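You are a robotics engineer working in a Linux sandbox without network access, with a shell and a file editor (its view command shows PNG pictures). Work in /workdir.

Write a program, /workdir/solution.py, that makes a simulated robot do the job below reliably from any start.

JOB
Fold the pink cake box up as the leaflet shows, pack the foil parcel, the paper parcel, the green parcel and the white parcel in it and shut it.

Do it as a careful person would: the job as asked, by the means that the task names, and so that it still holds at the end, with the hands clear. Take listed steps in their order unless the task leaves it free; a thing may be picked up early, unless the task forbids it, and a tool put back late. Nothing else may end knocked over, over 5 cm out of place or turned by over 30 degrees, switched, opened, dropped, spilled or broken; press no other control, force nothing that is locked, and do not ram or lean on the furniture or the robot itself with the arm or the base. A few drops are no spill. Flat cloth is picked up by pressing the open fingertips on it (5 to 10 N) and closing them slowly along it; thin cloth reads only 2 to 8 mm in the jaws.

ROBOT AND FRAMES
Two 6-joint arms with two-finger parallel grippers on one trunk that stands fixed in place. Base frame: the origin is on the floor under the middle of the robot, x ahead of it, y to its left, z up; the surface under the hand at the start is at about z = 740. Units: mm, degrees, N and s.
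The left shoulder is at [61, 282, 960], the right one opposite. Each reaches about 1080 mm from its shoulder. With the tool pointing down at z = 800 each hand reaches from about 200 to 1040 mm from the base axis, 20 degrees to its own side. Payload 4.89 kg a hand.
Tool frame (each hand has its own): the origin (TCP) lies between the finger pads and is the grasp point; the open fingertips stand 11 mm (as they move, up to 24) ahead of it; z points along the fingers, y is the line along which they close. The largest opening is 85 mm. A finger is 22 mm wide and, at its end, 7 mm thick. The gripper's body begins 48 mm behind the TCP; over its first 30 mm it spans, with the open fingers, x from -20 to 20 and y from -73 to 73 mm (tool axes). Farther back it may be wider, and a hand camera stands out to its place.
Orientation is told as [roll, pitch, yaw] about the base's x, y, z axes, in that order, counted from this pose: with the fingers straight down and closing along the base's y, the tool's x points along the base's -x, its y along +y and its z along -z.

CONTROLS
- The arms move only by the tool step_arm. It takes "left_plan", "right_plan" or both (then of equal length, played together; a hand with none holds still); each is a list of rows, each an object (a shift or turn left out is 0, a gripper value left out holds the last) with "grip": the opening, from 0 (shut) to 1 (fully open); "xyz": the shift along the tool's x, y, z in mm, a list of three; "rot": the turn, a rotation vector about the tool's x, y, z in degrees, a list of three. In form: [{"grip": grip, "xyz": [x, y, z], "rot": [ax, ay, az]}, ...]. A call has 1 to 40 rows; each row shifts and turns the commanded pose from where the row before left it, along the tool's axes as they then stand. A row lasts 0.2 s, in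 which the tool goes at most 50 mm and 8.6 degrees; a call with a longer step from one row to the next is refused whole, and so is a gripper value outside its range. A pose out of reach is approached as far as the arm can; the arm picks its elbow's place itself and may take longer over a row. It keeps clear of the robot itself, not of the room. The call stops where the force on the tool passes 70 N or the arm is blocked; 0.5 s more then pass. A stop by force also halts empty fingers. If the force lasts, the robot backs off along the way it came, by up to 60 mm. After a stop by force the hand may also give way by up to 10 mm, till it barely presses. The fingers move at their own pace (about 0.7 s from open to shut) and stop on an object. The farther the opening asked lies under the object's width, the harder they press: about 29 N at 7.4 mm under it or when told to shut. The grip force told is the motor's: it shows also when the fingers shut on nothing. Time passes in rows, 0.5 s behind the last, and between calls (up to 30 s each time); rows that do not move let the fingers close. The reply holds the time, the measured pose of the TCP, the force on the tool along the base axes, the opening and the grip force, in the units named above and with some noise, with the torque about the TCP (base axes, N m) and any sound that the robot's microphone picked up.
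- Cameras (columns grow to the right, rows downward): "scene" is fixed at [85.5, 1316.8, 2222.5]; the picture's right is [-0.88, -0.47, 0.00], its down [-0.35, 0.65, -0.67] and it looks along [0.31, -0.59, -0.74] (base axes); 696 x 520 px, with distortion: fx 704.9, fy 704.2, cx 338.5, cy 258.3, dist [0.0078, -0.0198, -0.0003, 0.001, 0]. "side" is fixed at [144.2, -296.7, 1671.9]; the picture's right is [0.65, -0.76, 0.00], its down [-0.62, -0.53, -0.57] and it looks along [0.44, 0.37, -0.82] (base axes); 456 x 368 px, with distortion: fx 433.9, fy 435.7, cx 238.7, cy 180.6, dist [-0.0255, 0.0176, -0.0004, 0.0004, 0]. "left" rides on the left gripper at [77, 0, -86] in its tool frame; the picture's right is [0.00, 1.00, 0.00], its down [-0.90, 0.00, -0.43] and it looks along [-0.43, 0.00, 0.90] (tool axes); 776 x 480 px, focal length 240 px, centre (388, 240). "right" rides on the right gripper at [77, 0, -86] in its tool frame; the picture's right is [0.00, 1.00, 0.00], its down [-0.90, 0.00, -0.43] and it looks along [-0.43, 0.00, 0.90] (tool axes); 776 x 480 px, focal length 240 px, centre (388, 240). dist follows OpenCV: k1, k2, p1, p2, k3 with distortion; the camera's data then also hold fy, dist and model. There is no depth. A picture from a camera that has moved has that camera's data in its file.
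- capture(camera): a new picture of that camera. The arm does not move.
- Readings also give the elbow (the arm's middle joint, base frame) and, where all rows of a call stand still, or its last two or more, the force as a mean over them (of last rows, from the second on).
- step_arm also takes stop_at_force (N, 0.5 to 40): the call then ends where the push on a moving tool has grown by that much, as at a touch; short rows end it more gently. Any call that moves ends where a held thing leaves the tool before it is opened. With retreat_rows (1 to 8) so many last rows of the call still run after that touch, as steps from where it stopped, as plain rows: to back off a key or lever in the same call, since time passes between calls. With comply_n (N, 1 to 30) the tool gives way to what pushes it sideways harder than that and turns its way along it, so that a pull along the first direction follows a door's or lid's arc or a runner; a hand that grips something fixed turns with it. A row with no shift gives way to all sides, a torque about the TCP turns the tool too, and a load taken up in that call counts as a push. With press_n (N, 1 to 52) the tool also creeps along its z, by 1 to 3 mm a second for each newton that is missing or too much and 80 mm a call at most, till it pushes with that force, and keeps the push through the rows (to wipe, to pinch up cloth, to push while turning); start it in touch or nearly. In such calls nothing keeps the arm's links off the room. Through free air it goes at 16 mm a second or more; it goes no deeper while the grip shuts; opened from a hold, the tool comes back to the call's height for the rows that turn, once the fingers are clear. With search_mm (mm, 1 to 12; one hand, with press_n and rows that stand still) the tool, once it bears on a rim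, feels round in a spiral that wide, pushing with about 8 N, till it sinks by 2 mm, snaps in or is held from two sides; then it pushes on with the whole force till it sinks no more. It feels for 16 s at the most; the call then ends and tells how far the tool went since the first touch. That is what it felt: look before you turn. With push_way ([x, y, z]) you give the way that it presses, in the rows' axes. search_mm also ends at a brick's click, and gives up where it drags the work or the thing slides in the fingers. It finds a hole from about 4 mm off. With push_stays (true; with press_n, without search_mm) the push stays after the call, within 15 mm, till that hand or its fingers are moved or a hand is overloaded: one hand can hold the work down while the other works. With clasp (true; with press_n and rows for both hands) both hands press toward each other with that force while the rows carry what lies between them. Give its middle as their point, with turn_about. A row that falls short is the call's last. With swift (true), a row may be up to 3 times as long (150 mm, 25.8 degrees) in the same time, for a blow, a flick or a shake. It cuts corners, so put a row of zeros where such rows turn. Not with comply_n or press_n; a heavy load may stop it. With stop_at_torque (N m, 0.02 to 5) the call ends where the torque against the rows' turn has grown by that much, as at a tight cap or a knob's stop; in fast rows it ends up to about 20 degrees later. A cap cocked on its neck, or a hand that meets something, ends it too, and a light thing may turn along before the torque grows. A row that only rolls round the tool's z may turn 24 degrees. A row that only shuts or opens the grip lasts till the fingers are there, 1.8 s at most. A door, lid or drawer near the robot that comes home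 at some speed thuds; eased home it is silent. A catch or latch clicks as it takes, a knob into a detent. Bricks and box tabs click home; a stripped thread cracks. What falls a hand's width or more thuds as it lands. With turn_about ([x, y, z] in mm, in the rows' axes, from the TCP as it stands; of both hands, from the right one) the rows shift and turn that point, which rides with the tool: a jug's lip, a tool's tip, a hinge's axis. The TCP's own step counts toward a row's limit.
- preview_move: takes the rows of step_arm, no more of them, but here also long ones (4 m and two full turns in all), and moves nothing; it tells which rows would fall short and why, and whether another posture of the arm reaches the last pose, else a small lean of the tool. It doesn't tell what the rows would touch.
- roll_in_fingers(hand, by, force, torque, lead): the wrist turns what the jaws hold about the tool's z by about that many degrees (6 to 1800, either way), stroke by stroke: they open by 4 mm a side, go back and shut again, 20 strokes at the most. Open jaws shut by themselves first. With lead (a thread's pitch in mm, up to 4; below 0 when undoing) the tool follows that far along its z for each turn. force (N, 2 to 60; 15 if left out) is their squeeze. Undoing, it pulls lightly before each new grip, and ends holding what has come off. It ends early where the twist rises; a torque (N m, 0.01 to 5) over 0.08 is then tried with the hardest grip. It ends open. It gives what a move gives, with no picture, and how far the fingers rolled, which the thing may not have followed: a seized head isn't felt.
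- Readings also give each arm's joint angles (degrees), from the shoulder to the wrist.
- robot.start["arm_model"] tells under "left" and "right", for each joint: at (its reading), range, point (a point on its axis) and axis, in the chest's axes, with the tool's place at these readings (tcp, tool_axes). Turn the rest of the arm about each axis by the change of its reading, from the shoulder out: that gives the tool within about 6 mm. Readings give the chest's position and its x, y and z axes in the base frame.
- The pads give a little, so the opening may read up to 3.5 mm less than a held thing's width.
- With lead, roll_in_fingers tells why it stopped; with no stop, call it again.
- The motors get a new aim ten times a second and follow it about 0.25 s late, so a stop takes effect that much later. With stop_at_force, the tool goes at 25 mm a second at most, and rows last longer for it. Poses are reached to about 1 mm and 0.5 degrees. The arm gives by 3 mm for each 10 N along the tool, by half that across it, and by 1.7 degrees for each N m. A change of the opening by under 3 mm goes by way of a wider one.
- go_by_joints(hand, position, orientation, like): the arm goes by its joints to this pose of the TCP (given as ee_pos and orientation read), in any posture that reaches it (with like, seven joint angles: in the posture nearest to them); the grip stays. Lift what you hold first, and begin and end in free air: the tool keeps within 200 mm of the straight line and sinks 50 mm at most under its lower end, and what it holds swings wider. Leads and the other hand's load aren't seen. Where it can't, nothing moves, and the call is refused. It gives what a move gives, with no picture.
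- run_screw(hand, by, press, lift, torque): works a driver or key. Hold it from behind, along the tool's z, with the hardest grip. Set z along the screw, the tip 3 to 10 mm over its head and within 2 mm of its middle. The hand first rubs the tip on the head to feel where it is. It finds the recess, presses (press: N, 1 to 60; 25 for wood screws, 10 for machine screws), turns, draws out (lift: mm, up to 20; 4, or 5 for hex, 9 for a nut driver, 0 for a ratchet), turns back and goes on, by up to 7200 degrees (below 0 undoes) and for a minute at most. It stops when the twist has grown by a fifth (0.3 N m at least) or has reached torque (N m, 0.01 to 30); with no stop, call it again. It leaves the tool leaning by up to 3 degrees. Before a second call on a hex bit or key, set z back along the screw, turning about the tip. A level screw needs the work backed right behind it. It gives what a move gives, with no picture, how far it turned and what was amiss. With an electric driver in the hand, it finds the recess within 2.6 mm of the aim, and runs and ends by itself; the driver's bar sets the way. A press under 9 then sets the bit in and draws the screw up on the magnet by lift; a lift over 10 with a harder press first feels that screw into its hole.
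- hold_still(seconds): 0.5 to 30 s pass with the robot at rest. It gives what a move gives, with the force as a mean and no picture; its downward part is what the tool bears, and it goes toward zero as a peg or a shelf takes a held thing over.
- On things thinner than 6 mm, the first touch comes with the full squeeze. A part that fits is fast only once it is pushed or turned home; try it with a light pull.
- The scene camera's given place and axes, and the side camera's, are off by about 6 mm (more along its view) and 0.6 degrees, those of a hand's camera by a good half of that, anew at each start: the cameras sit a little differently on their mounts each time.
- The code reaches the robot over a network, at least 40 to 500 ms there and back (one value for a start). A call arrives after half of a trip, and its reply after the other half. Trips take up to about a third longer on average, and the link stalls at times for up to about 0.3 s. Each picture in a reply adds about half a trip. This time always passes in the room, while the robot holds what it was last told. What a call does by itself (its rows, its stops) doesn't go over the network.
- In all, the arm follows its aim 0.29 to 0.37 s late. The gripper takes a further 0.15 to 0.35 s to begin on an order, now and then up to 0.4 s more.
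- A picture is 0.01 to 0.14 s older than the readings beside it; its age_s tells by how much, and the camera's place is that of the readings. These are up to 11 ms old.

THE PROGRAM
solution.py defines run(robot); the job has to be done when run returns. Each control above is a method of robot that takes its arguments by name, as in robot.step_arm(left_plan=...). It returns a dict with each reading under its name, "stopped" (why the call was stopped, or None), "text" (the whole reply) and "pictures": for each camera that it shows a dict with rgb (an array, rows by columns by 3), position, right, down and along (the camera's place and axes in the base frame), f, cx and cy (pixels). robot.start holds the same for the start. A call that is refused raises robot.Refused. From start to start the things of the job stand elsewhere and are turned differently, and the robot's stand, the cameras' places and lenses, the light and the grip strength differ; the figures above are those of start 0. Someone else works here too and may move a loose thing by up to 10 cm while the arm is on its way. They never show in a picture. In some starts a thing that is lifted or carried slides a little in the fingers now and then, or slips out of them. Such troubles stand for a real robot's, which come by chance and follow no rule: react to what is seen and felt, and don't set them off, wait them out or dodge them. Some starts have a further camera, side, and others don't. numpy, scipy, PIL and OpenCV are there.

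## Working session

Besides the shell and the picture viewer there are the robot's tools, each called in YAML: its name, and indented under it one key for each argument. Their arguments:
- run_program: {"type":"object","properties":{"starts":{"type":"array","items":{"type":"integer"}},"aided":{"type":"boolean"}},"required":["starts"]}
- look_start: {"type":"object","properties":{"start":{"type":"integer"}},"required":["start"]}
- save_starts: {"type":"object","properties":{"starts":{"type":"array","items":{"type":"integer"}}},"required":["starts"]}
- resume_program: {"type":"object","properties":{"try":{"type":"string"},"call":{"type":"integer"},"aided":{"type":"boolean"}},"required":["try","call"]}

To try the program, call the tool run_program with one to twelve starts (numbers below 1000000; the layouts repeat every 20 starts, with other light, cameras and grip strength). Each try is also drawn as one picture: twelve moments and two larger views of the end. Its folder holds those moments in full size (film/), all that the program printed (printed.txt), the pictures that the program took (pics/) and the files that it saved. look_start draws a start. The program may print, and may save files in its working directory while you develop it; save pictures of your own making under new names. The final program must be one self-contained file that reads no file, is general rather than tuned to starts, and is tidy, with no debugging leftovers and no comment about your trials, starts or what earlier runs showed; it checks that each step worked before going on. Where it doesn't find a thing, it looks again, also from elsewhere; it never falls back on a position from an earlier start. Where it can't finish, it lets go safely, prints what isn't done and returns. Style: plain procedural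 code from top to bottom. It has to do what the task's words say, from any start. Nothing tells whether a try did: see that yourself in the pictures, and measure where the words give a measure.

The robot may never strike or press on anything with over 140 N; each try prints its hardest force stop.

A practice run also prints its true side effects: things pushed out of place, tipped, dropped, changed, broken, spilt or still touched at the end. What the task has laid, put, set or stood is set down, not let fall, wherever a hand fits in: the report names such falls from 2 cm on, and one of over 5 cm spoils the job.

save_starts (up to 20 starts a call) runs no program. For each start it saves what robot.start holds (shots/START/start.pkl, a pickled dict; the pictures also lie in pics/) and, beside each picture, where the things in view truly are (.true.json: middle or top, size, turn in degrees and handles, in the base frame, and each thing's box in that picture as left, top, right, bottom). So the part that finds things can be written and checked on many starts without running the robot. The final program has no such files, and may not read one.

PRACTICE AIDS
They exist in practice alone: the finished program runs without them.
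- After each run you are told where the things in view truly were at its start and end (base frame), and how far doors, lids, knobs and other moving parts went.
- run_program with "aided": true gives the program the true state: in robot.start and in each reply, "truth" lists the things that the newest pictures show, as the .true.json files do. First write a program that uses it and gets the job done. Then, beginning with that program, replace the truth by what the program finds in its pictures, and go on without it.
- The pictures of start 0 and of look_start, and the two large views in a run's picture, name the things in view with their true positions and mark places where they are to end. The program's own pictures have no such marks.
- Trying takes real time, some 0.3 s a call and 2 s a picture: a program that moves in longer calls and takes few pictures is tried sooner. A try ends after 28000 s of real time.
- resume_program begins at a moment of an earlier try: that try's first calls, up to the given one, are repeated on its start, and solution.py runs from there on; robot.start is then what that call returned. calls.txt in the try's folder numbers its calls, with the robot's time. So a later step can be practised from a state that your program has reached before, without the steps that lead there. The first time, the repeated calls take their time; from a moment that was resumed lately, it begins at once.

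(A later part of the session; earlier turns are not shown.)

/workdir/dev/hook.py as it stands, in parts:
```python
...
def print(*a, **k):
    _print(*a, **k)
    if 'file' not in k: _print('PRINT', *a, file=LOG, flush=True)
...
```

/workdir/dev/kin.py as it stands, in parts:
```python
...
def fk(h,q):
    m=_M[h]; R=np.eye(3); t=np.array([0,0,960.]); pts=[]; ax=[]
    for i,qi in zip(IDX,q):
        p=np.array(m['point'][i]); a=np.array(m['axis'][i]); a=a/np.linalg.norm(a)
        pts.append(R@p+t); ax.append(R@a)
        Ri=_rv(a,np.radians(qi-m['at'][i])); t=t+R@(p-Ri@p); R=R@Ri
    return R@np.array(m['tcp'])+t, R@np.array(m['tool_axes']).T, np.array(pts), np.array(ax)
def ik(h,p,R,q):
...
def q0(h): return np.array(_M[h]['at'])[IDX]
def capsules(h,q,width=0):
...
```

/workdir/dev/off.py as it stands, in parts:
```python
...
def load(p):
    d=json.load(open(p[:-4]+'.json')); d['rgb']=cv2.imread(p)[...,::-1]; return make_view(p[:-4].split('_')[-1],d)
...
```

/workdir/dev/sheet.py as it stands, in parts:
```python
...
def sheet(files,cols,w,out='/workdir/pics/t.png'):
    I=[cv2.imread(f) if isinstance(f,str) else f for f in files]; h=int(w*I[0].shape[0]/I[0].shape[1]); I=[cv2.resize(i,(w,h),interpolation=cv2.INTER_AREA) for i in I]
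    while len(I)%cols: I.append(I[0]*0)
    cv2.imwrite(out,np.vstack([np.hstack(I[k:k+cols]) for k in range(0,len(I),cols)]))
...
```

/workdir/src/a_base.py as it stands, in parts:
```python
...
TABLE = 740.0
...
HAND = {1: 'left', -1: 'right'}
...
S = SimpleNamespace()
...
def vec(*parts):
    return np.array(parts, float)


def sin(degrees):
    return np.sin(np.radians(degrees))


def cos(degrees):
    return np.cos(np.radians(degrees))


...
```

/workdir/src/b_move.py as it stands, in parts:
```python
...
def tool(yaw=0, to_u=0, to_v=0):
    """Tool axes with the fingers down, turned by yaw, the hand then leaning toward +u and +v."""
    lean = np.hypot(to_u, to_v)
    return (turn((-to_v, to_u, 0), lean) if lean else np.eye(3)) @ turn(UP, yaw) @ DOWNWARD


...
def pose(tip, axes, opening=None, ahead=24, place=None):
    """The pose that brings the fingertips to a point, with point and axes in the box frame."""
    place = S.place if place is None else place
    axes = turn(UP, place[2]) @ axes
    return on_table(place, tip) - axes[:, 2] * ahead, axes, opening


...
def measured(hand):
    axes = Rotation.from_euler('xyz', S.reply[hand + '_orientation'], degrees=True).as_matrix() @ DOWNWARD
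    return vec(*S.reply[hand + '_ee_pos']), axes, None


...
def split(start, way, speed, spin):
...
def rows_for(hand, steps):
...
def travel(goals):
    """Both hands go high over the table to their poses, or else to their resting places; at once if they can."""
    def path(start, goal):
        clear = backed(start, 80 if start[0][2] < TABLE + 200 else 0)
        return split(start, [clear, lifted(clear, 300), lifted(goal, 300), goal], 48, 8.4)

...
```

```bash
cd /workdir; sed -n '/^#12/,$p' runs/041_start5/log.txt | cut -c1-200 | grep -v "^  act" | awk 'NR<=175'
```

```text
#12 call 181 t1448 s685 lock the right wall 4mm0.7 2mm0.9
182 l[-2 19 16] F[1 0 0] 
183 l[-4 23  3] F[0 0 1] TOUCH 
184 l[-4 24  2] F[-7 -1 29] 
185 r[  -4 -237   93] F[1 0 0] w76.2 
186 r[  -3 -225   68] F[0 0 0] w76.2 
187 r[ -6 -84  49] F[0 0 1] w73.2 RBE=88 RFE=89 RIW=77 ROW=86 RWT=12
188 r[ -5 -85  33] F[0 0 2] w46.8 SLIP RIW=110 ROW=90
189 r[ -1 -88  25] F[-3  5  3] w48.1 RIW=115 RWT=19
190 l[ -4  65 117] F[0 0 0] 
191 r[  0 -99  18] F[ 1 -1 -1] w20.0 RIW=120 RWT=43 box[514 279 745   0]
192 r[   0 -104   25] F[-1  0  0] w11.2 RWT=56 box[515 278 743   0]
193 r[   0 -104   24] F[ 0  0 -1] w6.2 FW=84 box[516 280 743   0]
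194 l[  33 -103   79] F[0 0 0] BW=84 LID=-31
195 l[  35 -102   70] F[1 0 0] TOUCH RIW=123
196 l[  35 -102   66] F[-9  1 31] RIW=98 RWT=82
197 l[  35 -102   65] F[-13   2  43] heard: click, click RIW=86 RWT=94
198 l[ 36 -70 112] F[1 0 0] box[517 280 741   0]
200 r[   0 -104   25] F[-1  0  0] w28.5 
201 r[ -49 -105   88] F[ 0  0 -2] w28.5 
206 == look [517.5 277.7   0. ] err[ 0.5 -2.9  0.5] LBE=90/84 LIW=22/26 ROW=90/90 RIW=90/86 share0.90 cpu0.8 
#13 call 206 t1537 s755 move the box to where the hands can work on it 5mm0.5 6mm0.1
207 r[ -16 -106   43] F[ 0 -1  1] w42.4 
208 r[ -15 -106   41] F[0 0 1] w6.8 box[516 276 741   0]
209 r[ -12 -181   41] F[1 0 0] w6.8 box[520 200 741   0]
210 r[ -15 -104   42] F[-1  0  1] w27.8 
211 r[ -42 -103  116] F[1 0 0] w27.8 
216 == look [520.5 197.5   0.2] err[ 0.5 -2.4  0.2] LBE=90/84 LIW=22/26 share0.91 cpu0.7 
#14 call 216 t1579 s786 lock the left wall 5mm0.5 3mm0.5
217 r[ -3 -23  12] F[1 0 0] 
218 r[ -2 -24  10] F[-1  0  0] TOUCH 
219 r[ -2 -23   5] F[-2  2 21] 
220 l[  0 242  91] F[0 1 0] w76.0 
221 l[  1 230  64] F[-1  0  1] w76.0 
222 l[-1 89 45] F[ 0 -1  0] w73.6 LBE=89 LIW=78 LOW=87 LWT=13 RIW=83
223 l[-2 92 25] F[-1  0  1] w46.5 LIW=125
224 r[ -3 -64 114] F[0 0 0] LIW=129 LWT=9 box[518 196 741   0]
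225 l[ -1 102  19] F[ 0  1 -1] w16.2 LWT=40 box[518 200 742   0]
226 l[ -1 104  26] F[ 2  0 -1] w8.8 LOW=90 LWT=50 box[520 199 742   0]
227 l[ -1 104  26] F[0 0 0] w6.4 LIW=125 LWT=55
228 r[ 36 101  82] F[ 1 -1  1] 
229 r[ 36 102  69] F[0 0 1] TOUCH 
230 r[ 36 103  64] F[-9 -5 35] heard: click, click LIW=82 LWT=98 box[522 198 744   1]
231 r[ 36  69 107] F[1 0 0] box[521 198 742   0]
233 l[ -1 104  27] F[ 0 -1  0] w28.5 
234 l[-52 106  91] F[ 1  0 -1] w28.5 
235 l[-59 106 102] F[0 0 0] w27.6 left hand out of reach, approached as far as the arm can: row 5 (row 5: the arm would meet the robot's body; short by 26.0 mm and 0.0 degrees) 
241 == look [521.4 195.3   0.3] err[ 0.4 -2.6  0.3] LWT=90/97 RWT=90/96 RIW=90/84 share0.90 cpu0.7 
#15 call 241 t1696 s856 move the box to where the hands can work on it 3mm0.3 2mm0.4
242 l[-16 104  46] F[ 0 -1  0] w42.6 
243 l[-15 104  43] F[0 0 1] w6.8 box[522 195 741   0]
244 l[-88  65  43] F[2 1 5] w6.8 box[465 161 741  10]
245 l[-15 102  44] F[-1  0  0] w27.8 
246 l[-42 103 119] F[-1  0  0] w27.8 
251 == look [465.6 157.5  10.5] err[ 0.5 -2.9  0.4] LWT=90/96 RWT=90/96 RIW=90/84 share0.88 cpu0.8 
#16 call 251 t1738 s887 fold the right wing 3mm0.2 4mm0.4
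252 l[-18  99  44] F[0 0 0] w42.3 
253 l[-17  99  41] F[ 0 -1  0] w6.9 box[468 154 741  11]
255 r[ 104 -130  152] F[1 0 0] w68.5 
256 r[ 103 -126  146] F[ 2 -1 -1] w3.0 LID=-25
257 r[103 -70 147] F[ 2 -4  2] w4.9 FLAP=-9 LID=-32 RW=146 box[466 153 744  10]
259 r[ 86 -98 156] F[0 0 0] w1.9 FLAP=-2 LID=-28 RW=92 box[468 154 742  11]
260 r[ 86 -99 158] F[-1  0  0] w25.9 RW=88
262 l[-18 100  42] F[0 0 0] w27.9 LWT=94
263 l[-43 103 117] F[-1  0 -1] w27.9 
268 == look [468.2 150.3  11.1] err[ 0.4 -3.4  0.4] LID=-28/-28 RWT=90/96 RIW=90/84 RW=93/88 share0.94 cpu1.0 
#17 call 268 t1836 s955 fold the left wing 7mm0.2 3mm0.4
269 r[ -22 -103   44] F[0 0 0] w42.4 
270 r[ -20 -103   42] F[ 0 -1  0] w6.8 box[467 151 741  11]
271 l[143 183 188] F[-1  0 -1] w67.9 
272 l[118 134 147] F[0 0 0] w67.9 
273 l[115 129 142] F[0 0 0] w4.1 
274 l[ 89  89 156] F[2 4 1] w1.8 LW=106
275 l[104  70 149] F[3 9 6] w2.7 FLAP=-22 LW=150 box[466 149 742  12]
277 l[ 89  96 157] F[3 3 1] w2.1 FLAP=-10 LW=92
278 l[ 88  96 158] F[0 0 0] w25.8 box[467 151 741  11]
279 l[ 72  95 228] F[0 0 0] w25.8 BW=87
280 r[ -21 -103   43] F[ 0  1 -1] w27.6 
281 r[ -64 -104  107] F[-1 -1  0] w27.6 
286 == look [466.9 148.3  11.7] err[-0.5 -3.2  0.5] LID=-27/-28 FLAP=0/-10 LW=91/90 RWT=90/94 RIW=90/85 RW=93/87 share0.97 cpu1.0 
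#18 call 286 t1940 s1025 fold the tuck flap 7mm0.1 2mm0.5
287 r[ -18 -107   41] F[ 1  0 -1] w42.5 LIW=86
288 r[ -17 -107   39] F[ 0 -1  0] w6.8 box[467 145 741  12]
291 l[157  -4 201] F[-1  0  1] w3.4 FLAP=-4
292 l[155  -1 148] F[ 2 -2  2] w2.3 FLAP=114 LID=-56
294 l[156  -1 181] F[-1 -1 -1] w2.8 FLAP=65 LID=-44
295 l[156  -1 182] F[ 0  0 -1] w26.2 LID=-37
296 l[132  -1 249] F[ 0  0 -1] w26.2 FLAP=56 LID=-34
297 r[ -18 -106   40] F[0 1 0] w27.7 RIW=86
298 r[ -64 -107  107] F[-1  1  1] w27.7 
303 == look [467.1 142.5  12.5] err[ 0.6 -2.7  0.3] LID=-33/-34 FLAP=55/56 RW=93/87 share0.95 cpu0.9 
#19 call 303 t2029 s1092 pack the foil parcel 3mm0.2 4mm0.3
305    parcels white:[ 1. -1.]0 c1.00 green:[ 1.4 -0.5]0 c0.97 foil:[ 0.5 -0.2]-1 c0.90 paper:[ 0.5 -0. ]0 c0.95
306 r[ 192 -428  118] F[0 0 0] 
307    parcels foil:[-0.1  0. ]-0 c0.97 paper:[0.2 0.2]-0 c0.96
308 r[ 191 -428   49] F[ 0  0 -1] w51.7 
309 r[ 190 -429   11] F[0 0 0] w51.7 
310 r[ 190 -429    9] F[0 0 0] w35.9 
311 r[ 189 -426   46] F[ 0 -1  0] w35.9 f[ 191 -424   52]53
312 r[-1 34 16] F[ 0  0 -1] w35.9 f[ 1 34 21]1
313 r[ 0 33  7] F[0 0 1] w35.9 TOUCH f[ 3 34 12]1
314 r[ 0 33  7] F[0 0 0] w40.3 
315 r[ -1  31 120] F[0 0 1] w40.3 
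320 == look [466.5 142.3  12.4] err[-0.1 -2.9  0.1] LID=-32/-34 RW=93/87 share0.95 cpu0.9 
322    parcels foil:[ 0.7 -0.4]0 c0.89
#20 call 322 t2080 s1141 pack the paper parcel 4mm0.2 6mm0.3
324    parcels white:[ 1.1 -1. ]-0 c1.00 green:[ 1.7 -0.5]-0 c0.97 paper:[ 0.9 -0. ]0 c0.94 foil:[ 148.3 -346.7]49 c0.61
325 r[ 140 -393  122] F[0 0 0] 
326    parcels paper:[-0.3  0.5]-0 c0.97 green:[-0.6 -1.6]0 c0.76 foil:[ 234.9 -364.6]51 c0.67 white:[ 1.4 -0.6]2 c0.69
327 r[ 142 -392   49] F[0 0 0] w51.0 
328 r[ 142 -390   12] F[0 0 0] w51.0 
329 r[ 142 -390   10] F[0 0 0] w36.0 
330 r[ 141 -390   46] F[1 1 0] w36.0 p[ 141 -390   51]52
331 r[  1 -39  18] F[ 0 -1 -2] w36.0 p[  2 -40  23]1
332 r[  1 -38   8] F[0 0 1] w36.0 TOUCH p[  3 -38  12]1
333 r[  1 -38   8] F[ 0  0 -1] w40.5 
334 r[  0 -37 120] F[0 0 0] w40.5 
339 == look [466.6 142.6  12.4] err[ 0.  -2.6  0.2] LID=-32/-34 RW=93/87 share0.95 cpu1.0 
341    parcels foil:[ 1.1 -0.6]-0 c0.88 paper:[ 1.5 -0.6]0 c0.68
#21 call 341 t2129 s1191 make room in the box 6mm0.2 4mm0.3
342 r[ 1 -5 38] F[0 0 0] 
343 r[ 0 -4  8] F[-1  0 -1] 
344 r[ 0 -2  6] F[1 0 0] f[ 3 72 12]1 p[  1 -77  12]-1
345 r[ -1  -2 126] F[ 0 -1  0] w76.0 
350 == look [466.7 142.3  12.4] err[ 0.2 -2.9  0.2] LID=-32/-34 RW=93/87 share0.96 cpu0.9 
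352    parcels foil:[0.7 0.3]-0 c0.82 paper:[1.4 1. ]0 c0.75
#22 call 352 t2162 s1224 pack the green parcel 5mm0.2 5mm0.5
354    parcels white:[ 1.2 -0.7]0 c1.00 green:[ 1.3 -0.2]-0 c0.96 foil:[ 157.1 -384.8]49 c0.62
355 r[  92 -356  125] F[0 0 0] 
356    parcels white:[ 0.1 -0.4]0 c0.89 green:[-1.5 -1.8]0 c0.86 foil:[ 189.6 -373. ]50 c0.73
357 r[  88 -355   49] F[-1 -1  0] w50.8 
358 r[  88 -356   14] F[ 0 -1  0] w50.8 
359 r[  88 -356   12] F[ 0 -1  0] w34.0 
360 r[  87 -355   48] F[0 0 0] w34.0 g[  89 -352   50]51
361 r[ 2  7 19] F[0 0 0] w34.0 g[ 6  8 21]-0
362 r[1 8 9] F[0 0 0] w34.0 TOUCH g[ 5  8 12]-0
363 r[ 1  8 10] F[-1  0  1] w40.3 
364 r[ -2   9 118] F[0 0 0] w40.3 
369 == look [466.8 142.8  12.4] err[ 0.2 -2.4  0.1] LID=-33/-34 RW=93/87 share0.97 cpu0.9 
371    parcels foil:[ 0.7 -0.3]-0 c0.84 paper:[0.9 0.8]0 c0.76
373    parcels white:[ 1.3 -0.8]-0 c1.00 foil:[ 106.4 -399.6]46 c0.62
375    parcels white:[-0.4 -0.9]0 c0.99
377    parcels foil:[-0.   0.1]-0 c0.78 green:[ 0.6 -1.3]-0 c0.68 paper:[-0.2  0.3]2 c0.68
378 r[  2   5 120] F[0 0 0] 
379    parcels foil:[ 0.9 -0.6]0 c0.79 green:[2.6 1.2]-0 c0.61 paper:[0.7 1.5]-1 c0.66
380 r[ 4  5 48] F[ 0 -1  0] w50.8 
381 r[ 3  5 12] F[ 0  0 -1] w50.8 
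382 r[ 3  5 10] F[0 1 0] w34.2 
383 r[ 4  4 48] F[1 0 0] w34.2 g[ 6  4 50]-0
384 r[-1  8 20] F[0 0 0] w34.2 g[ 1  8 22]1
385 r[ 0  7 10] F[0 0 0] w34.2 TOUCH g[ 2  7 12]1
386 r[ 0  7 10] F[0 0 1] w40.3 
387 r[ -1   7 118] F[ 0  0 -1] w40.3 
392 == look [466.8 142.7  12.3] err[ 0.2 -2.5  0. ] LID=-32/-34 RW=93/87 share0.96 cpu0.9 
394    parcels foil:[1.1 0. ]-0 c0.84 paper:[1.7 0.9]0 c0.74
396    parcels white:[ 1.3 -0.9]0 c1.00 foil:[ 107.8 -400.3]51 c0.62
398    parcels white:[-0.2 -0.6]0 c0.99 foil:[ 137.  -341.1]50 c0.64
400    parcels foil:[-0.1  0.3]-0 c0.77 green:[ 0.1 -1.5]-1 c0.68 paper:[0.5 0.3]2 c0.70
401 r[ -4   2 123] F[0 1 0] 
402    parcels foil:[ 1.1 -0.8]0 c0.74 paper:[ 1.5 -3.3]1 c0.61
404    parcels white:[ 0.8 -0.8]-0 c0.99
406    parcels white:[ 1.9 -0.6]-0 c1.00 foil:[ 109.  -396.9]50 c0.65
PRINT While trying to pack the green parcel: the green parcel was not found
411 == look [466.4 142.5  12.3] err[-0.1 -2.8  0.1] LID=-32/-34 RW=93/87 share0.96 cpu0.9 
413    parcels foil:[ 1.1 -0.1]-0 c0.86 paper:[1.5 1.1]0 c0.73 green:[ 0.3 -0.6]-0 c0.60
#23 call 413 t2316 s1384 make room in the box 8mm0.2 4mm0.5
414 r[ -3 -32  36] F[1 0 1] 
415 r[ -1 -31   6] F[0 0 0] 
416 r[-3  3  7] F[0 1 0] g[ 1 33 12]-0
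417 r[ -2   0 141] F[0 1 0] 
422 == look [466.7 142.7  12.3] err[ 0.1 -2.6  0.1] LID=-32/-34 RW=93/87 share0.95 cpu0.9 
424    parcels foil:[ 1.  -0.5]-0 c0.91 green:[0.7 0.7]-1 c0.69 paper:[1.5 1.2]1 c0.72
#24 call 424 t2350 s1415 pack the white parcel 8mm0.2 6mm0.6
426    parcels white:[ 1.1 -1.3]-0 c1.00 foil:[ 106.7 -400.3]47 c0.62
427 r[  38 -321  123] F[0 0 0] 
```

```bash
cd /workdir; sed -n '/^#24/,$p' runs/041_start5/log.txt | cut -c1-200 | grep -v "^  act" | head -32; ls runs/041_start5/pics | grep png | tail -42 | tr '\n' ' '; cat dev/off.py; cat dev/sheet.py
```

```text
#24 call 424 t2350 s1415 pack the white parcel 8mm0.2 6mm0.6
426    parcels white:[ 1.1 -1.3]-0 c1.00 foil:[ 106.7 -400.3]47 c0.62
427 r[  38 -321  123] F[0 0 0] 
428    parcels white:[-1.3 -1.9]0 c0.88 foil:[ 130.7 -353.3]49 c0.66
429 r[  38 -322   49] F[0 0 0] w51.0 
430 r[  39 -322   13] F[ 0 -1  1] w51.0 
431 r[  38 -322   11] F[0 0 1] w34.0 
432 r[  38 -323   47] F[0 0 0] w34.0 w[  43 -318   50]50
433 r[ -1 -20  21] F[ 0  0 -1] w34.0 w[  4 -20  24]1
434 r[ -1 -21   9] F[0 1 0] w34.0 TOUCH w[  5 -21  12]1
435 r[ -1 -22   9] F[-1  0  0] w40.3 
436 r[  1 -21 118] F[-1  0  0] w40.3 
441 == look [466.8 142.3  12.3] err[ 0.2 -2.9  0.1] LID=-31/-34 RW=93/87 share0.96 cpu0.9 
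443    parcels foil:[ 1.3 -0.7]-0 c0.91 green:[3.2 0.4]0 c0.73 paper:[1.4 1. ]1 c0.68
445    parcels
447    parcels
449    parcels foil:[-0.1 -0.1]-1 c0.83 green:[0.  0.3]0 c0.72 paper:[0.3 0.9]1 c0.72
451    parcels
453    parcels
PRINT While trying to pack the white parcel: the white parcel was not found
458 == look [466.6 142.5  12.4] err[ 0.  -2.7  0.2] LID=-32/-34 RW=93/87 share0.95 cpu0.9 
460    parcels foil:[ 1.1 -0.7]-0 c0.91 green:[3.9 0.7]1 c0.72 paper:[1.5 1. ]1 c0.68
462    parcels
464    parcels
466    parcels foil:[-0.  0.]-1 c0.82 green:[-0.2  2.2]3 c0.73 paper:[0.7 1. ]1 c0.72
468    parcels
470    parcels
PRINT While trying to pack the white parcel: the white parcel was not found
475 == look [466.6 142.5  12.3] err[ 0.  -2.7  0.1] LID=-32/-34 RW=93/87 share0.95 cpu0.8 
477    parcels foil:[ 0.6 -0.6]-0 c0.90 green:[3.3 0.7]0 c0.77 paper:[1.4 1.2]1 c0.69
479    parcels
481    parcels
449_right.png 451_right.png 453_right.png 455_right.png 457_right.png 459_right.png 461_right.png 463_left.png 465_right.png 468_right.png 475_left.png 477_right.png 480_right.png 482_right.png 484_right.png 494_left.png 496_right.png 500_right.png 502_right.png 504_right.png 506_right.png 508_right.png 510_right.png 512_left.png 514_right.png 517_right.png 519_right.png 521_right.png 523_right.png 525_right.png 527_right.png 530_left.png 532_right.png 535_right.png 537_right.png 539_right.png 541_right.png 543_right.png 545_right.png 547_left.png 549_right.png 552_right.png import sys,glob,json,time; sys.path.insert(0,'/workdir/dev')
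for f in sorted(glob.glob('/workdir/src/*.py')): exec(compile(open(f).read(),f,'exec'))
np.set_printoptions(precision=2,suppress=True,linewidth=170)
from sheet import sheet
S.mount={'left':np.zeros(6),'right':np.zeros(6)}
def load(p):
    d=json.load(open(p[:-4]+'.json')); d['rgb']=cv2.imread(p)[...,::-1]; return make_view(p[:-4].split('_')[-1],d)
def views(run): return [load(p) for p in sorted(glob.glob(f'/workdir/runs/{run}/pics/*.png')) if '/000' not in p and ('left' in p or 'right' in p)]
def overlay(v,place,folds,k=1):
    im=cv2.resize((v.rgb[...,::-1]-8).clip(0,255).astype(np.uint8),None,fx=k,fy=k,interpolation=cv2.INTER_CUBIC)
    for o in folded(folds).values(): cv2.polylines(im,[np.round(((to_pixels(v,on_table(place,o))+.5)*k-.5)*8).astype(np.int32)],True,(0,255,0),1,cv2.LINE_AA,3)
    return im
PIV={'front wall':(-66,0),'back wall':(66,0),'left outer wall':(0,105.8),'right outer wall':(0,-105.8),'left wall top':(0,169.7),'right wall top':(0,-169.7),'tuck flap':(259.6,0),'lid':(130,0),'left inner wall':(0,174.6),'right inner wall':(0,-174.6)}
def true_flat(T):
    P=[(PIV[n],T[n]['pivot'][:2]) for n in PIV if n in T]; A,B=(np.array([complex(*p[i]) for p in P]) for i in(0,1))
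    z=np.sum((B-B.mean())*np.conj(A-A.mean())); z/=abs(z); c=B.mean()-z*A.mean(); return vec(c.real,c.imag,np.degrees(np.angle(z)))
import cv2,numpy as np,sys,glob
def sheet(files,cols,w,out='/workdir/pics/t.png'):
    I=[cv2.imread(f) if isinstance(f,str) else f for f in files]; h=int(w*I[0].shape[0]/I[0].shape[1]); I=[cv2.resize(i,(w,h),interpolation=cv2.INTER_AREA) for i in I]
    while len(I)%cols: I.append(I[0]*0)
    cv2.imwrite(out,np.vstack([np.hstack(I[k:k+cols]) for k in range(0,len(I),cols)]))
if __name__=='__main__': sheet(sys.argv[3:],int(sys.argv[1]),int(sys.argv[2]))
```

```bash
cd /workdir; python3 - <<'EOF'
import sys,pickle,glob; sys.path.insert(0,'dev')
from off import *
def looks(run):
    f=open(f'runs/{run}/looks.pkl','rb'); L=[]
    while True:
        try: L.append(pickle.load(f))
        except EOFError: return L
L=looks('041_start5')
caps=[n for l in L for n,c in l['pics']]
files=[p for p in sorted(glob.glob('runs/041_start5/pics/*.png')) if '/000' not in p]
print(len(caps),len(files))
m=dict(zip(sorted(caps),files)); print(m[371],m[443],m[326],m[356])
ims=[cv2.resize(cv2.imread(m[k])[90:330,188:588],None,fx=2,fy=2,interpolation=cv2.INTER_CUBIC) for k in (371,443)]+[cv2.resize(cv2.imread(m[k]),(800,480)) for k in (354,356)]
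sheet(ims,2,800)
EOF
```

```text
103 103
runs/041_start5/pics/425_right.png runs/041_start5/pics/500_right.png runs/041_start5/pics/378_right.png runs/041_start5/pics/409_right.png
```

View /workdir/pics/t.png

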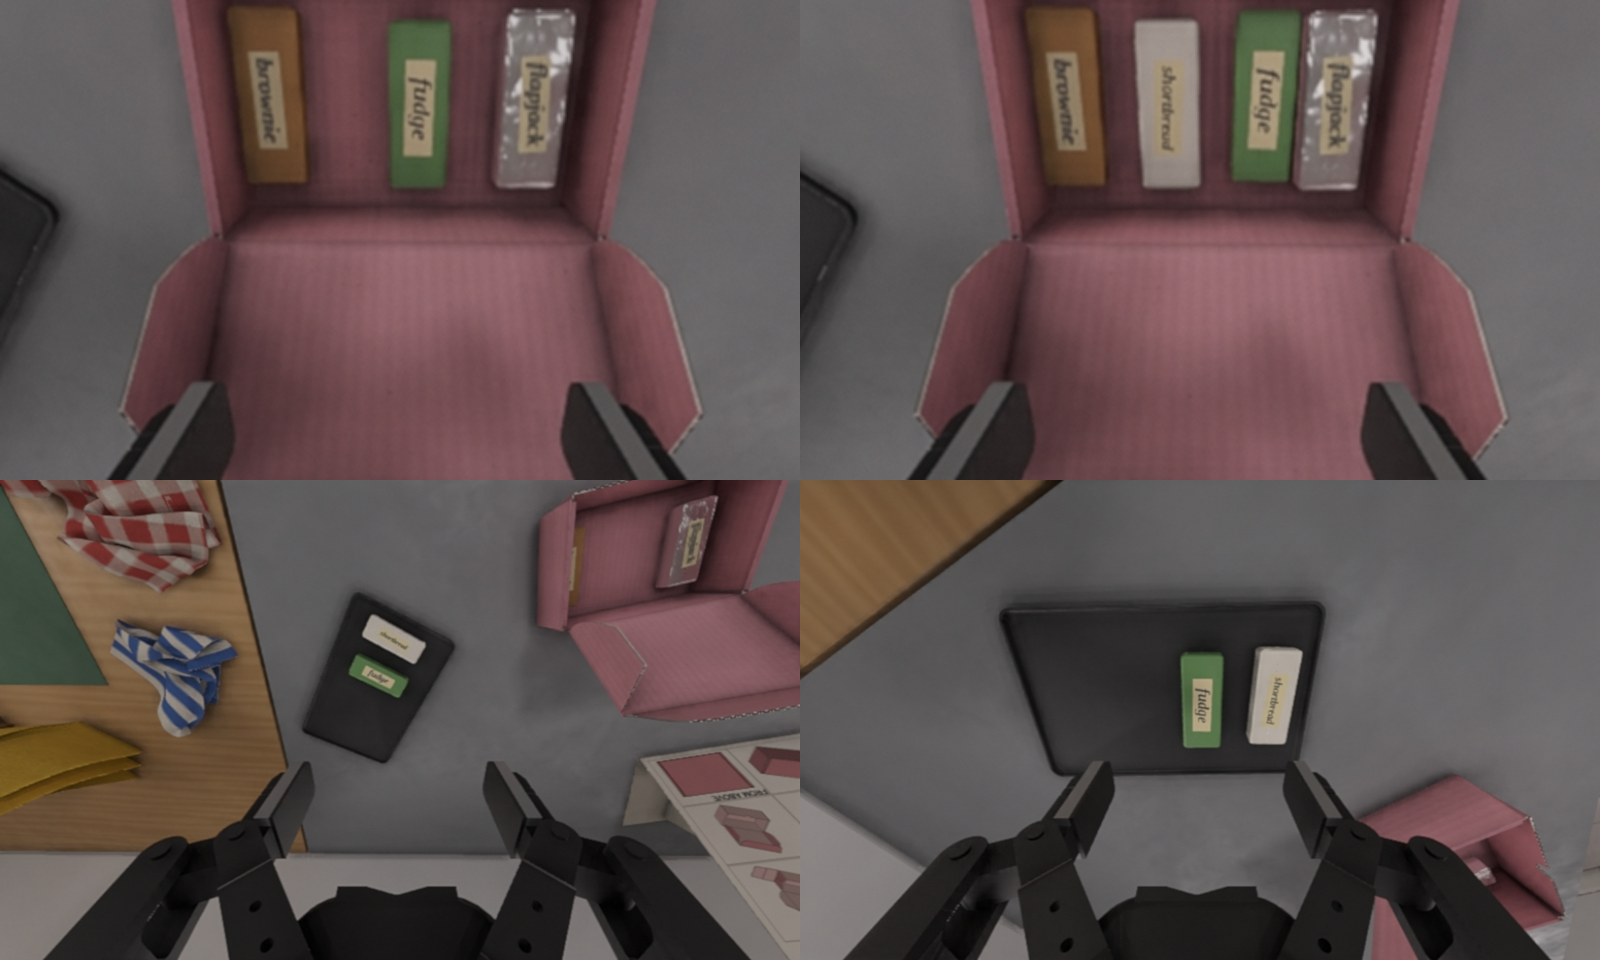

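```bash
cd /workdir; cat dev/kin.py; ls runs/041_start12 runs/041_start12/film
```

```text
import numpy as np, pickle
from scipy.spatial.transform import Rotation as Rot
_M = pickle.load(open('/workdir/shots/0/start.pkl','rb'))['arm_model']
IDX=[0,1,3,4,5,6]
def _rv(a,t):
    K=np.array([[0,-a[2],a[1]],[a[2],0,-a[0]],[-a[1],a[0],0]]); return np.eye(3)+np.sin(t)*K+(1-np.cos(t))*K@K
def fk(h,q):
    m=_M[h]; R=np.eye(3); t=np.array([0,0,960.]); pts=[]; ax=[]
    for i,qi in zip(IDX,q):
        p=np.array(m['point'][i]); a=np.array(m['axis'][i]); a=a/np.linalg.norm(a)
        pts.append(R@p+t); ax.append(R@a)
        Ri=_rv(a,np.radians(qi-m['at'][i])); t=t+R@(p-Ri@p); R=R@Ri
    return R@np.array(m['tcp'])+t, R@np.array(m['tool_axes']).T, np.array(pts), np.array(ax)
def ik(h,p,R,q):
    q=np.array(q,float)
    for it in range(60):
        pc,Rc,pts,ax=fk(h,q)
        e=np.r_[p-pc,300*Rot.from_matrix(R@Rc.T).as_rotvec()]
        if np.linalg.norm(e)<0.02: break
        J=np.vstack([np.cross(ax,pc-pts).T,300*ax.T])
        d=np.degrees(J.T@np.linalg.solve(J@J.T+25*np.eye(6),e)); q+=d*min(1,15/np.abs(d).max())
    rg=np.array(_M[h]['range'])[IDX]
    return q, np.linalg.norm(e), np.minimum(q-rg[:,0],rg[:,1]-q)
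def q0(h): return np.array(_M[h]['at'])[IDX]
def capsules(h,q,width=0):
    p,R,P,A=fk(h,q); z=R[:,2]; x=R[:,0]; y=R[:,1]; C={}
    sh=P[0]; off=P[1]-P[0]; off[2]=0
    C['base']=(sh-[0,0,160],sh+[0,0,20],70); C['shoulder']=(sh,P[1],62)
    eo=P[2]+A[2]*((P[1]-P[2])@A[2])
    C['upper']=(P[1],eo,56); C['elbow']=(eo,P[2],60)
    wo=P[3]+A[3]*((P[2]-P[3])@A[3])
    C['fore']=(P[2],wo,42); C['w1']=(wo,P[4],44)
    w2=P[5]-z*100
    C['w2']=(P[4]-(w2-P[4])*0.15,w2,42); C['w3']=(w2-z*15,P[5],42)
    C['body']=(P[5],p-z*80,39)
    k=20+width*0.42
    C['knuckle']=(p-z*50-y*k,p-z*50+y*k,20)
    for s in(-1,1): C['f%d'%s]=(p-z*40+y*s*(width/2+6),p+z*(14-width*.15)+y*s*(width/2+2),9)
    c=p+x*77-z*86; C['cam']=(c-z*12+x*6-y*5,c-z*12+x*6+y*5,22)
    return C
def segd(a,b,c,d):
    t=np.linspace(0,1,17)[:,None]; P=a+(b-a)*t; e=d-c
    s=np.clip((P-c)@e/max(e@e,1e-9),0,1)[:,None]
    return np.linalg.norm(P-c-s*e,axis=1).min()
def gap(CA,CB):
    return min((segd(a[0],a[1],b[0],b[1])-a[2]-b[2],n,m) for n,a in CA.items() for m,b in CB.items())
def selfgap(C):
    return gap({k:C[k] for k in('w1','w2','w3','body','cam','knuckle')},{k:C[k] for k in('base','shoulder','upper')})
def low(C): return min((min(c[0][2],c[1][2])-c[2]-740,n) for n,c in C.items() if n not in('f-1','f1','base'))
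runs/041_start12:
calls.txt
film
film.png
log.txt
looks.pkl
pics
printed.txt
solution.py
states.pkl

runs/041_start12/film:
00_0s.png
01_8s.png
02_8s.png
03_20s.png
04_28s.png
05_33s.png
06_33s.png
07_42s.png
08_47s.png
09_52s.png
10_52s.png
11_55s.png
```

View /workdir/runs/041_start12/film.png

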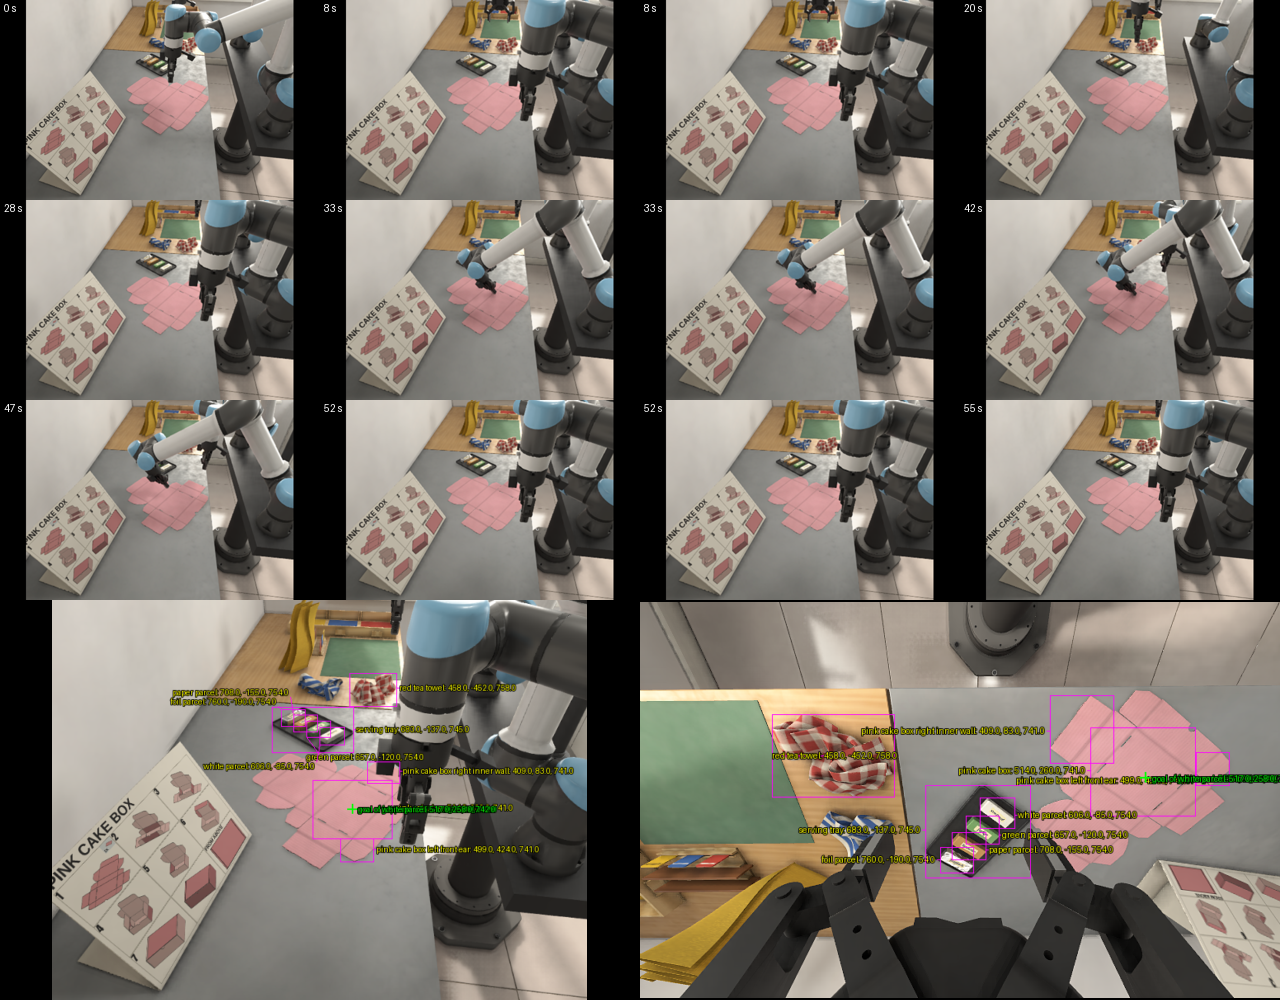

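```bash
cd /workdir; cat > dev/gapat.py <<'EOF'
import sys,glob; sys.path.insert(0,'/workdir/dev')
import kin
for f in sorted(glob.glob('/workdir/src/*.py')): exec(compile(open(f).read(),f,'exec'))
np.set_printoptions(precision=0,suppress=True,linewidth=170)
def solve(h,P,n=12):
    q=kin.q0(h); p,R,_,_=kin.fk(h,q)
    for s in split((p,R,None),[P],60,15): q,e,m=kin.ik(h,s[0],s[1],q)
    return q,e,m
def gap(L,R,wl=0,wr=0):
    ql,el,_=solve('left',L); qr,er,_=solve('right',R)
    return kin.gap(kin.capsules('left',ql,wl),kin.capsules('right',qr,wr)),round(el),round(er)
EOF
python3 - <<'EOF'
import sys; sys.path.insert(0,'/workdir/dev')
from gapat import *
S.place=vec(512.6,260.5,-30.6)
L=pose((46,-55,6),tool(90,28,22))
print('12 stop',gap(L,pose((-61,-154,160),tool())), gap(pose((83,-25,62),tool(90,28,22)),pose((-61,-154,160),tool())))
for t in ((-148,-55,120),(-148,-55,8),(-100,-110,140),(-77,-55,58),(-148,-95,8),(-148,-154,60)): print(t,gap(L,pose(t,tool())))
S.place=vec(408.2,170,-16.3)
print('17',gap(pose((46,-56,6),tool(90,28,22)),pose((-146,-54,-5),tool())),gap(pose((100,-13,96),tool(90,28,22)),pose((-148,-55,169),tool())))
EOF
```

```text
12 stop ((np.float64(54.83129088261953), 'elbow', 'w3'), 0, 0) ((np.float64(56.38944173789133), 'elbow', 'w3'), 0, 0)
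(-148, -55, 120) ((np.float64(10.817144819252675), 'upper', 'w1'), 0, 0)
(-148, -55, 8) ((np.float64(77.86152031230051), 'upper', 'w1'), 0, 0)
(-100, -110, 140) ((np.float64(33.3478191386848), 'upper', 'w3'), 0, 0)
(-77, -55, 58) ((np.float64(57.19426311895674), 'fore', 'w3'), 0, 0)
(-148, -95, 8) ((np.float64(79.90451683126884), 'upper', 'w1'), 0, 0)
(-148, -154, 60) ((np.float64(42.2501234312013), 'upper', 'w3'), 0, 0)
17 ((np.float64(93.0449767206897), 'upper', 'w3'), 0, 0) ((np.float64(27.038290964726613), 'upper', 'w3'), 0, 0)
```

```bash
cd /workdir; cat src/a_base.py src/b_move.py > solution.py; cat >> solution.py <<'EOF'

import pickle
def run(robot):
    S.robot, S.reply, S.pressed, S.clicks = robot, robot.start, set(), 0
    S.aim = {hand: measured(hand) for hand in HAND.values()}; S.place = vec(0, 0, 0)
    travel({})
    rng = np.random.default_rng(int(abs(robot.start['left_ee_pos'][0] * 10)))
    out = []
    def rnd(h):
        lean = rng.choice([0, 20, 35, 50]); d = rng.uniform(0, 360)
        if cos(d) < -0.5: lean *= 0.6
        return tool(rng.choice([-90, -45, 0, 0, 45, 90]), lean * cos(d), lean * sin(d))
    for k in range(220):
        kind = 'pair' if k < 180 else 'self'
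        fixed = 'left' if k % 3 else 'right'; mover = 'right' if fixed == 'left' else 'left'
        p = vec(rng.uniform(400, 650), rng.uniform(130, 330), TABLE + rng.choice([25, 25, 60, 120, 300]))
        F = (p, rnd(fixed), None); R = rnd(mover); z = TABLE + rng.choice([25, 60, 120, 200, 300])
        s = 1 if mover == 'left' else -1
        if kind == 'pair':
            x = p[0] + rng.uniform(-220, 120); x = max(x, 290)
            A = (vec(x, p[1] + s * 380, z), R, None); B = (vec(x, p[1] - s * 100, z), R, None)
        else:
            F = S.aim[fixed]; y = s * rng.uniform(0, 1) * 450 * (1 if s > 0 else 0.3) + (0 if s > 0 else rng.uniform(0, 300))
            R = tool(rng.choice([-90, 0, 0, 90]), rng.choice([0, -20, -38, -50]), rng.choice([-20, 0, 20]))
            A = (vec(640, y, z), R, None); B = (vec(160, y, z), R, None)
        def part(a, b, n): return [(a[0] + (b[0] - a[0]) * t, a[1] @ Rotation.from_rotvec(Rotation.from_matrix(a[1].T @ b[1]).as_rotvec() * t).as_matrix(), None) for t in np.arange(1, n + 1) / n]
        ways = {fixed: part(S.aim[fixed], F, 4) + [F] * 36, mover: part(S.aim[mover], A, 4) + part(A, B, 36)}
        try: r = robot.preview_move(**{h + '_plan': rows_for(h, ways[h]) for h in ways})
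        except robot.Refused as e: print('refused', e); continue
        out.append(dict(kind=kind, ways=ways, mover=mover, start=dict(S.aim), text=r['text'], joints={h: S.reply[h + '_joint angles'] for h in ways}))
        pickle.dump(out, open('prev.pkl', 'wb'))
    print(len(out), out[0]['text'][:700])
EOF
```

```text
(no output)
```

run_program:
  starts: [3,6]
  aided: true

```text
start 3: the program ran to its end; ended at 62 s after 221 calls; force stops 0; side effects: none; picture: runs/042_start3/film.png
truly, at the start (base frame, mm): pink cake box middle [491.0, 273.0, 741.0], turned -84.0 degrees; foil parcel middle [670.0, -20.0, 754.0], turned 171.0 degrees; pink cake box inside top [495.0, 274.0, 742.0], turned -84.0 degrees; paper parcel middle [662.0, -82.0, 754.0], turned 170.0 degrees; green parcel middle [655.0, -143.0, 754.0], turned 169.0 degrees; white parcel middle [648.0, -205.0, 754.0], turned 168.0 degrees; pink cake box left lid wing middle [673.0, 416.0, 741.0], turned to 0.0 degrees (shut 90.0, open 0.0); pink cake box lid middle [684.0, 295.0, 741.0], turned to 0.0 degrees (shut 90.0, open 0.0); pink cake box tuck flap middle [778.0, 305.0, 741.0], turned to -0.0 degrees (shut 90.0, open 0.0); pink cake box left back ear middle [572.0, 416.0, 741.0], turned to 0.0 degrees (shut 90.0, open 0.0); pink cake box back wall middle [588.0, 284.0, 741.0], turned to -0.0 degrees (shut 90.0, open 0.0); serving tray middle [658.0, -112.0, 745.0], turned 170.0 degrees; pink cake box right lid wing middle [700.0, 174.0, 741.0], turned to 0.0 degrees (shut 90.0, open 0.0); pink cake box left outer wall middle [475.0, 411.0, 741.0], turned to 0.0 degrees (shut 90.0, open 0.0); cake box leaflet middle [817.0, 650.0, 873.0], turned -84.0 degrees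; pink cake box left wall top middle [472.0, 445.0, 741.0], turned to 0.0 degrees (shut 90.0, open 0.0)
truly, at the end (base frame, mm): pink cake box middle [491.0, 273.0, 741.0], turned -84.0 degrees; foil parcel middle [670.0, -20.0, 754.0], turned 171.0 degrees; pink cake box inside top [495.0, 274.0, 742.0], turned -84.0 degrees; paper parcel middle [662.0, -82.0, 754.0], turned 170.0 degrees; green parcel middle [655.0, -143.0, 754.0], turned 169.0 degrees; white parcel middle [648.0, -205.0, 754.0], turned 168.0 degrees; pink cake box left inner wall middle [468.0, 478.0, 741.0], turned to 0.0 degrees (shut 90.0, open 0.0); pink cake box left wall top middle [472.0, 445.0, 741.0], turned to 0.0 degrees (shut 90.0, open 0.0); serving tray middle [658.0, -112.0, 745.0], turned 170.0 degrees; pink cake box left outer wall middle [475.0, 411.0, 741.0], turned to 0.0 degrees (shut 90.0, open 0.0); red tea towel middle [458.0, -452.0, 758.0], its own corners [[450.0, -553.0, 741.0], [399.0, -440.0, 743.0], [418.0, -353.0, 745.0], [564.0, -444.0, 741.0]], 21% lying open; pink cake box right inner wall middle [513.0, 69.0, 741.0], turned to 0.0 degrees (shut 90.0, open 0.0); pink cake box left front ear middle [380.0, 395.0, 741.0], turned to -0.0 degrees (shut 90.0, open 0.0)
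truly, parts that move: pink cake box left lid wing turns from 90 (shut) to 0 (open) degrees: 0 at the start, 0 to 0 on the way, 0 at the end; pink cake box lid turns from 90 (shut) to 0 (open) degrees: 0 at the start, 0 to 0 on the way, 0 at the end; pink cake box tuck flap turns from 90 (shut) to 0 (open) degrees: -0 at the start, -0 to -0 on the way, -0 at the end; pink cake box left back ear turns from 90 (shut) to 0 (open) degrees: 0 at the start, 0 to 0 on the way, 0 at the end; pink cake box back wall turns from 90 (shut) to 0 (open) degrees: -0 at the start, -0 to -0 on the way, -0 at the end; pink cake box right lid wing turns from 90 (shut) to 0 (open) degrees: 0 at the start, 0 to 0 on the way, 0 at the end; pink cake box left outer wall turns from 90 (shut) to 0 (open) degrees: 0 at the start, 0 to 0 on the way, 0 at the end; pink cake box left wall top turns from 90 (shut) to 0 (open) degrees: 0 at the start, 0 to 0 on the way, 0 at the end
220 left hand would fall short: row 34, 35, 36, 37, 38, 39, 40 (row 34: the arm would meet the other arm; short by 6.0 mm and 0.0 degrees; another posture of the arm reaches the last pose)

start 6: the program ran to its end; ended at 67 s after 221 calls; force stops 0; side effects: none; picture: runs/042_start6/film.png
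truly, at the start (base frame, mm): pink cake box middle [550.0, 264.0, 741.0], turned -74.0 degrees; foil parcel middle [712.0, -103.0, 754.0], turned 132.0 degrees; pink cake box inside top [554.0, 265.0, 742.0], turned -74.0 degrees; paper parcel middle [668.0, -146.0, 754.0], turned 131.0 degrees; green parcel middle [623.0, -189.0, 754.0], turned 130.0 degrees; white parcel middle [578.0, -232.0, 754.0], turned 129.0 degrees; pink cake box front wall middle [457.0, 237.0, 741.0], turned to 0.0 degrees (shut 90.0, open 0.0); pink cake box right front ear middle [495.0, 109.0, 741.0], turned to -0.0 degrees (shut 90.0, open 0.0); serving tray middle [645.0, -167.0, 745.0], turned 131.0 degrees; pink cake box right outer wall middle [589.0, 132.0, 741.0], turned to 0.0 degrees (shut 90.0, open 0.0); pink cake box back wall middle [645.0, 291.0, 741.0], turned to -0.0 degrees (shut 90.0, open 0.0); pink cake box right wall top middle [599.0, 99.0, 741.0], turned to 0.0 degrees (shut 90.0, open 0.0); pink cake box left front ear middle [421.0, 365.0, 741.0], turned to -0.0 degrees (shut 90.0, open 0.0); pink cake box left outer wall middle [512.0, 396.0, 741.0], turned to 0.0 degrees (shut 90.0, open 0.0); pink cake box right back ear middle [680.0, 163.0, 741.0], turned to 0.0 degrees (shut 90.0, open 0.0); pink cake box right inner wall middle [608.0, 66.0, 741.0], turned to 0.0 degrees (shut 90.0, open 0.0)
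truly, at the end (base frame, mm): pink cake box middle [550.0, 264.0, 741.0], turned -74.0 degrees; foil parcel middle [712.0, -103.0, 754.0], turned 132.0 degrees; pink cake box inside top [554.0, 265.0, 742.0], turned -74.0 degrees; paper parcel middle [668.0, -146.0, 754.0], turned 131.0 degrees; green parcel middle [623.0, -189.0, 754.0], turned 130.0 degrees; white parcel middle [578.0, -232.0, 754.0], turned 129.0 degrees; pink cake box left inner wall middle [493.0, 462.0, 741.0], turned to 0.0 degrees (shut 90.0, open 0.0); serving tray middle [645.0, -167.0, 745.0], turned 131.0 degrees; pink cake box left wall top middle [502.0, 429.0, 741.0], turned to 0.0 degrees (shut 90.0, open 0.0)
truly, parts that move: pink cake box front wall turns from 90 (shut) to 0 (open) degrees: 0 at the start, 0 to 0 on the way, 0 at the end; pink cake box right front ear turns from 90 (shut) to 0 (open) degrees: -0 at the start, -0 to -0 on the way, -0 at the end; pink cake box right outer wall turns from 90 (shut) to 0 (open) degrees: 0 at the start, 0 to 0 on the way, 0 at the end; pink cake box back wall turns from 90 (shut) to 0 (open) degrees: -0 at the start, -0 to -0 on the way, -0 at the end; pink cake box right wall top turns from 90 (shut) to 0 (open) degrees: 0 at the start, 0 to 0 on the way, 0 at the end; pink cake box left front ear turns from 90 (shut) to 0 (open) degrees: -0 at the start, -0 to -0 on the way, -0 at the end; pink cake box left outer wall turns from 90 (shut) to 0 (open) degrees: 0 at the start, 0 to 0 on the way, 0 at the end; pink cake box right back ear turns from 90 (shut) to 0 (open) degrees: 0 at the start, 0 to 0 on the way, 0 at the end
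220 left hand would fall short: row 40 (row 40: the arm would meet the other arm; short by 15.0 mm and 0.0 degrees; another posture of the arm reaches the last pose)
```

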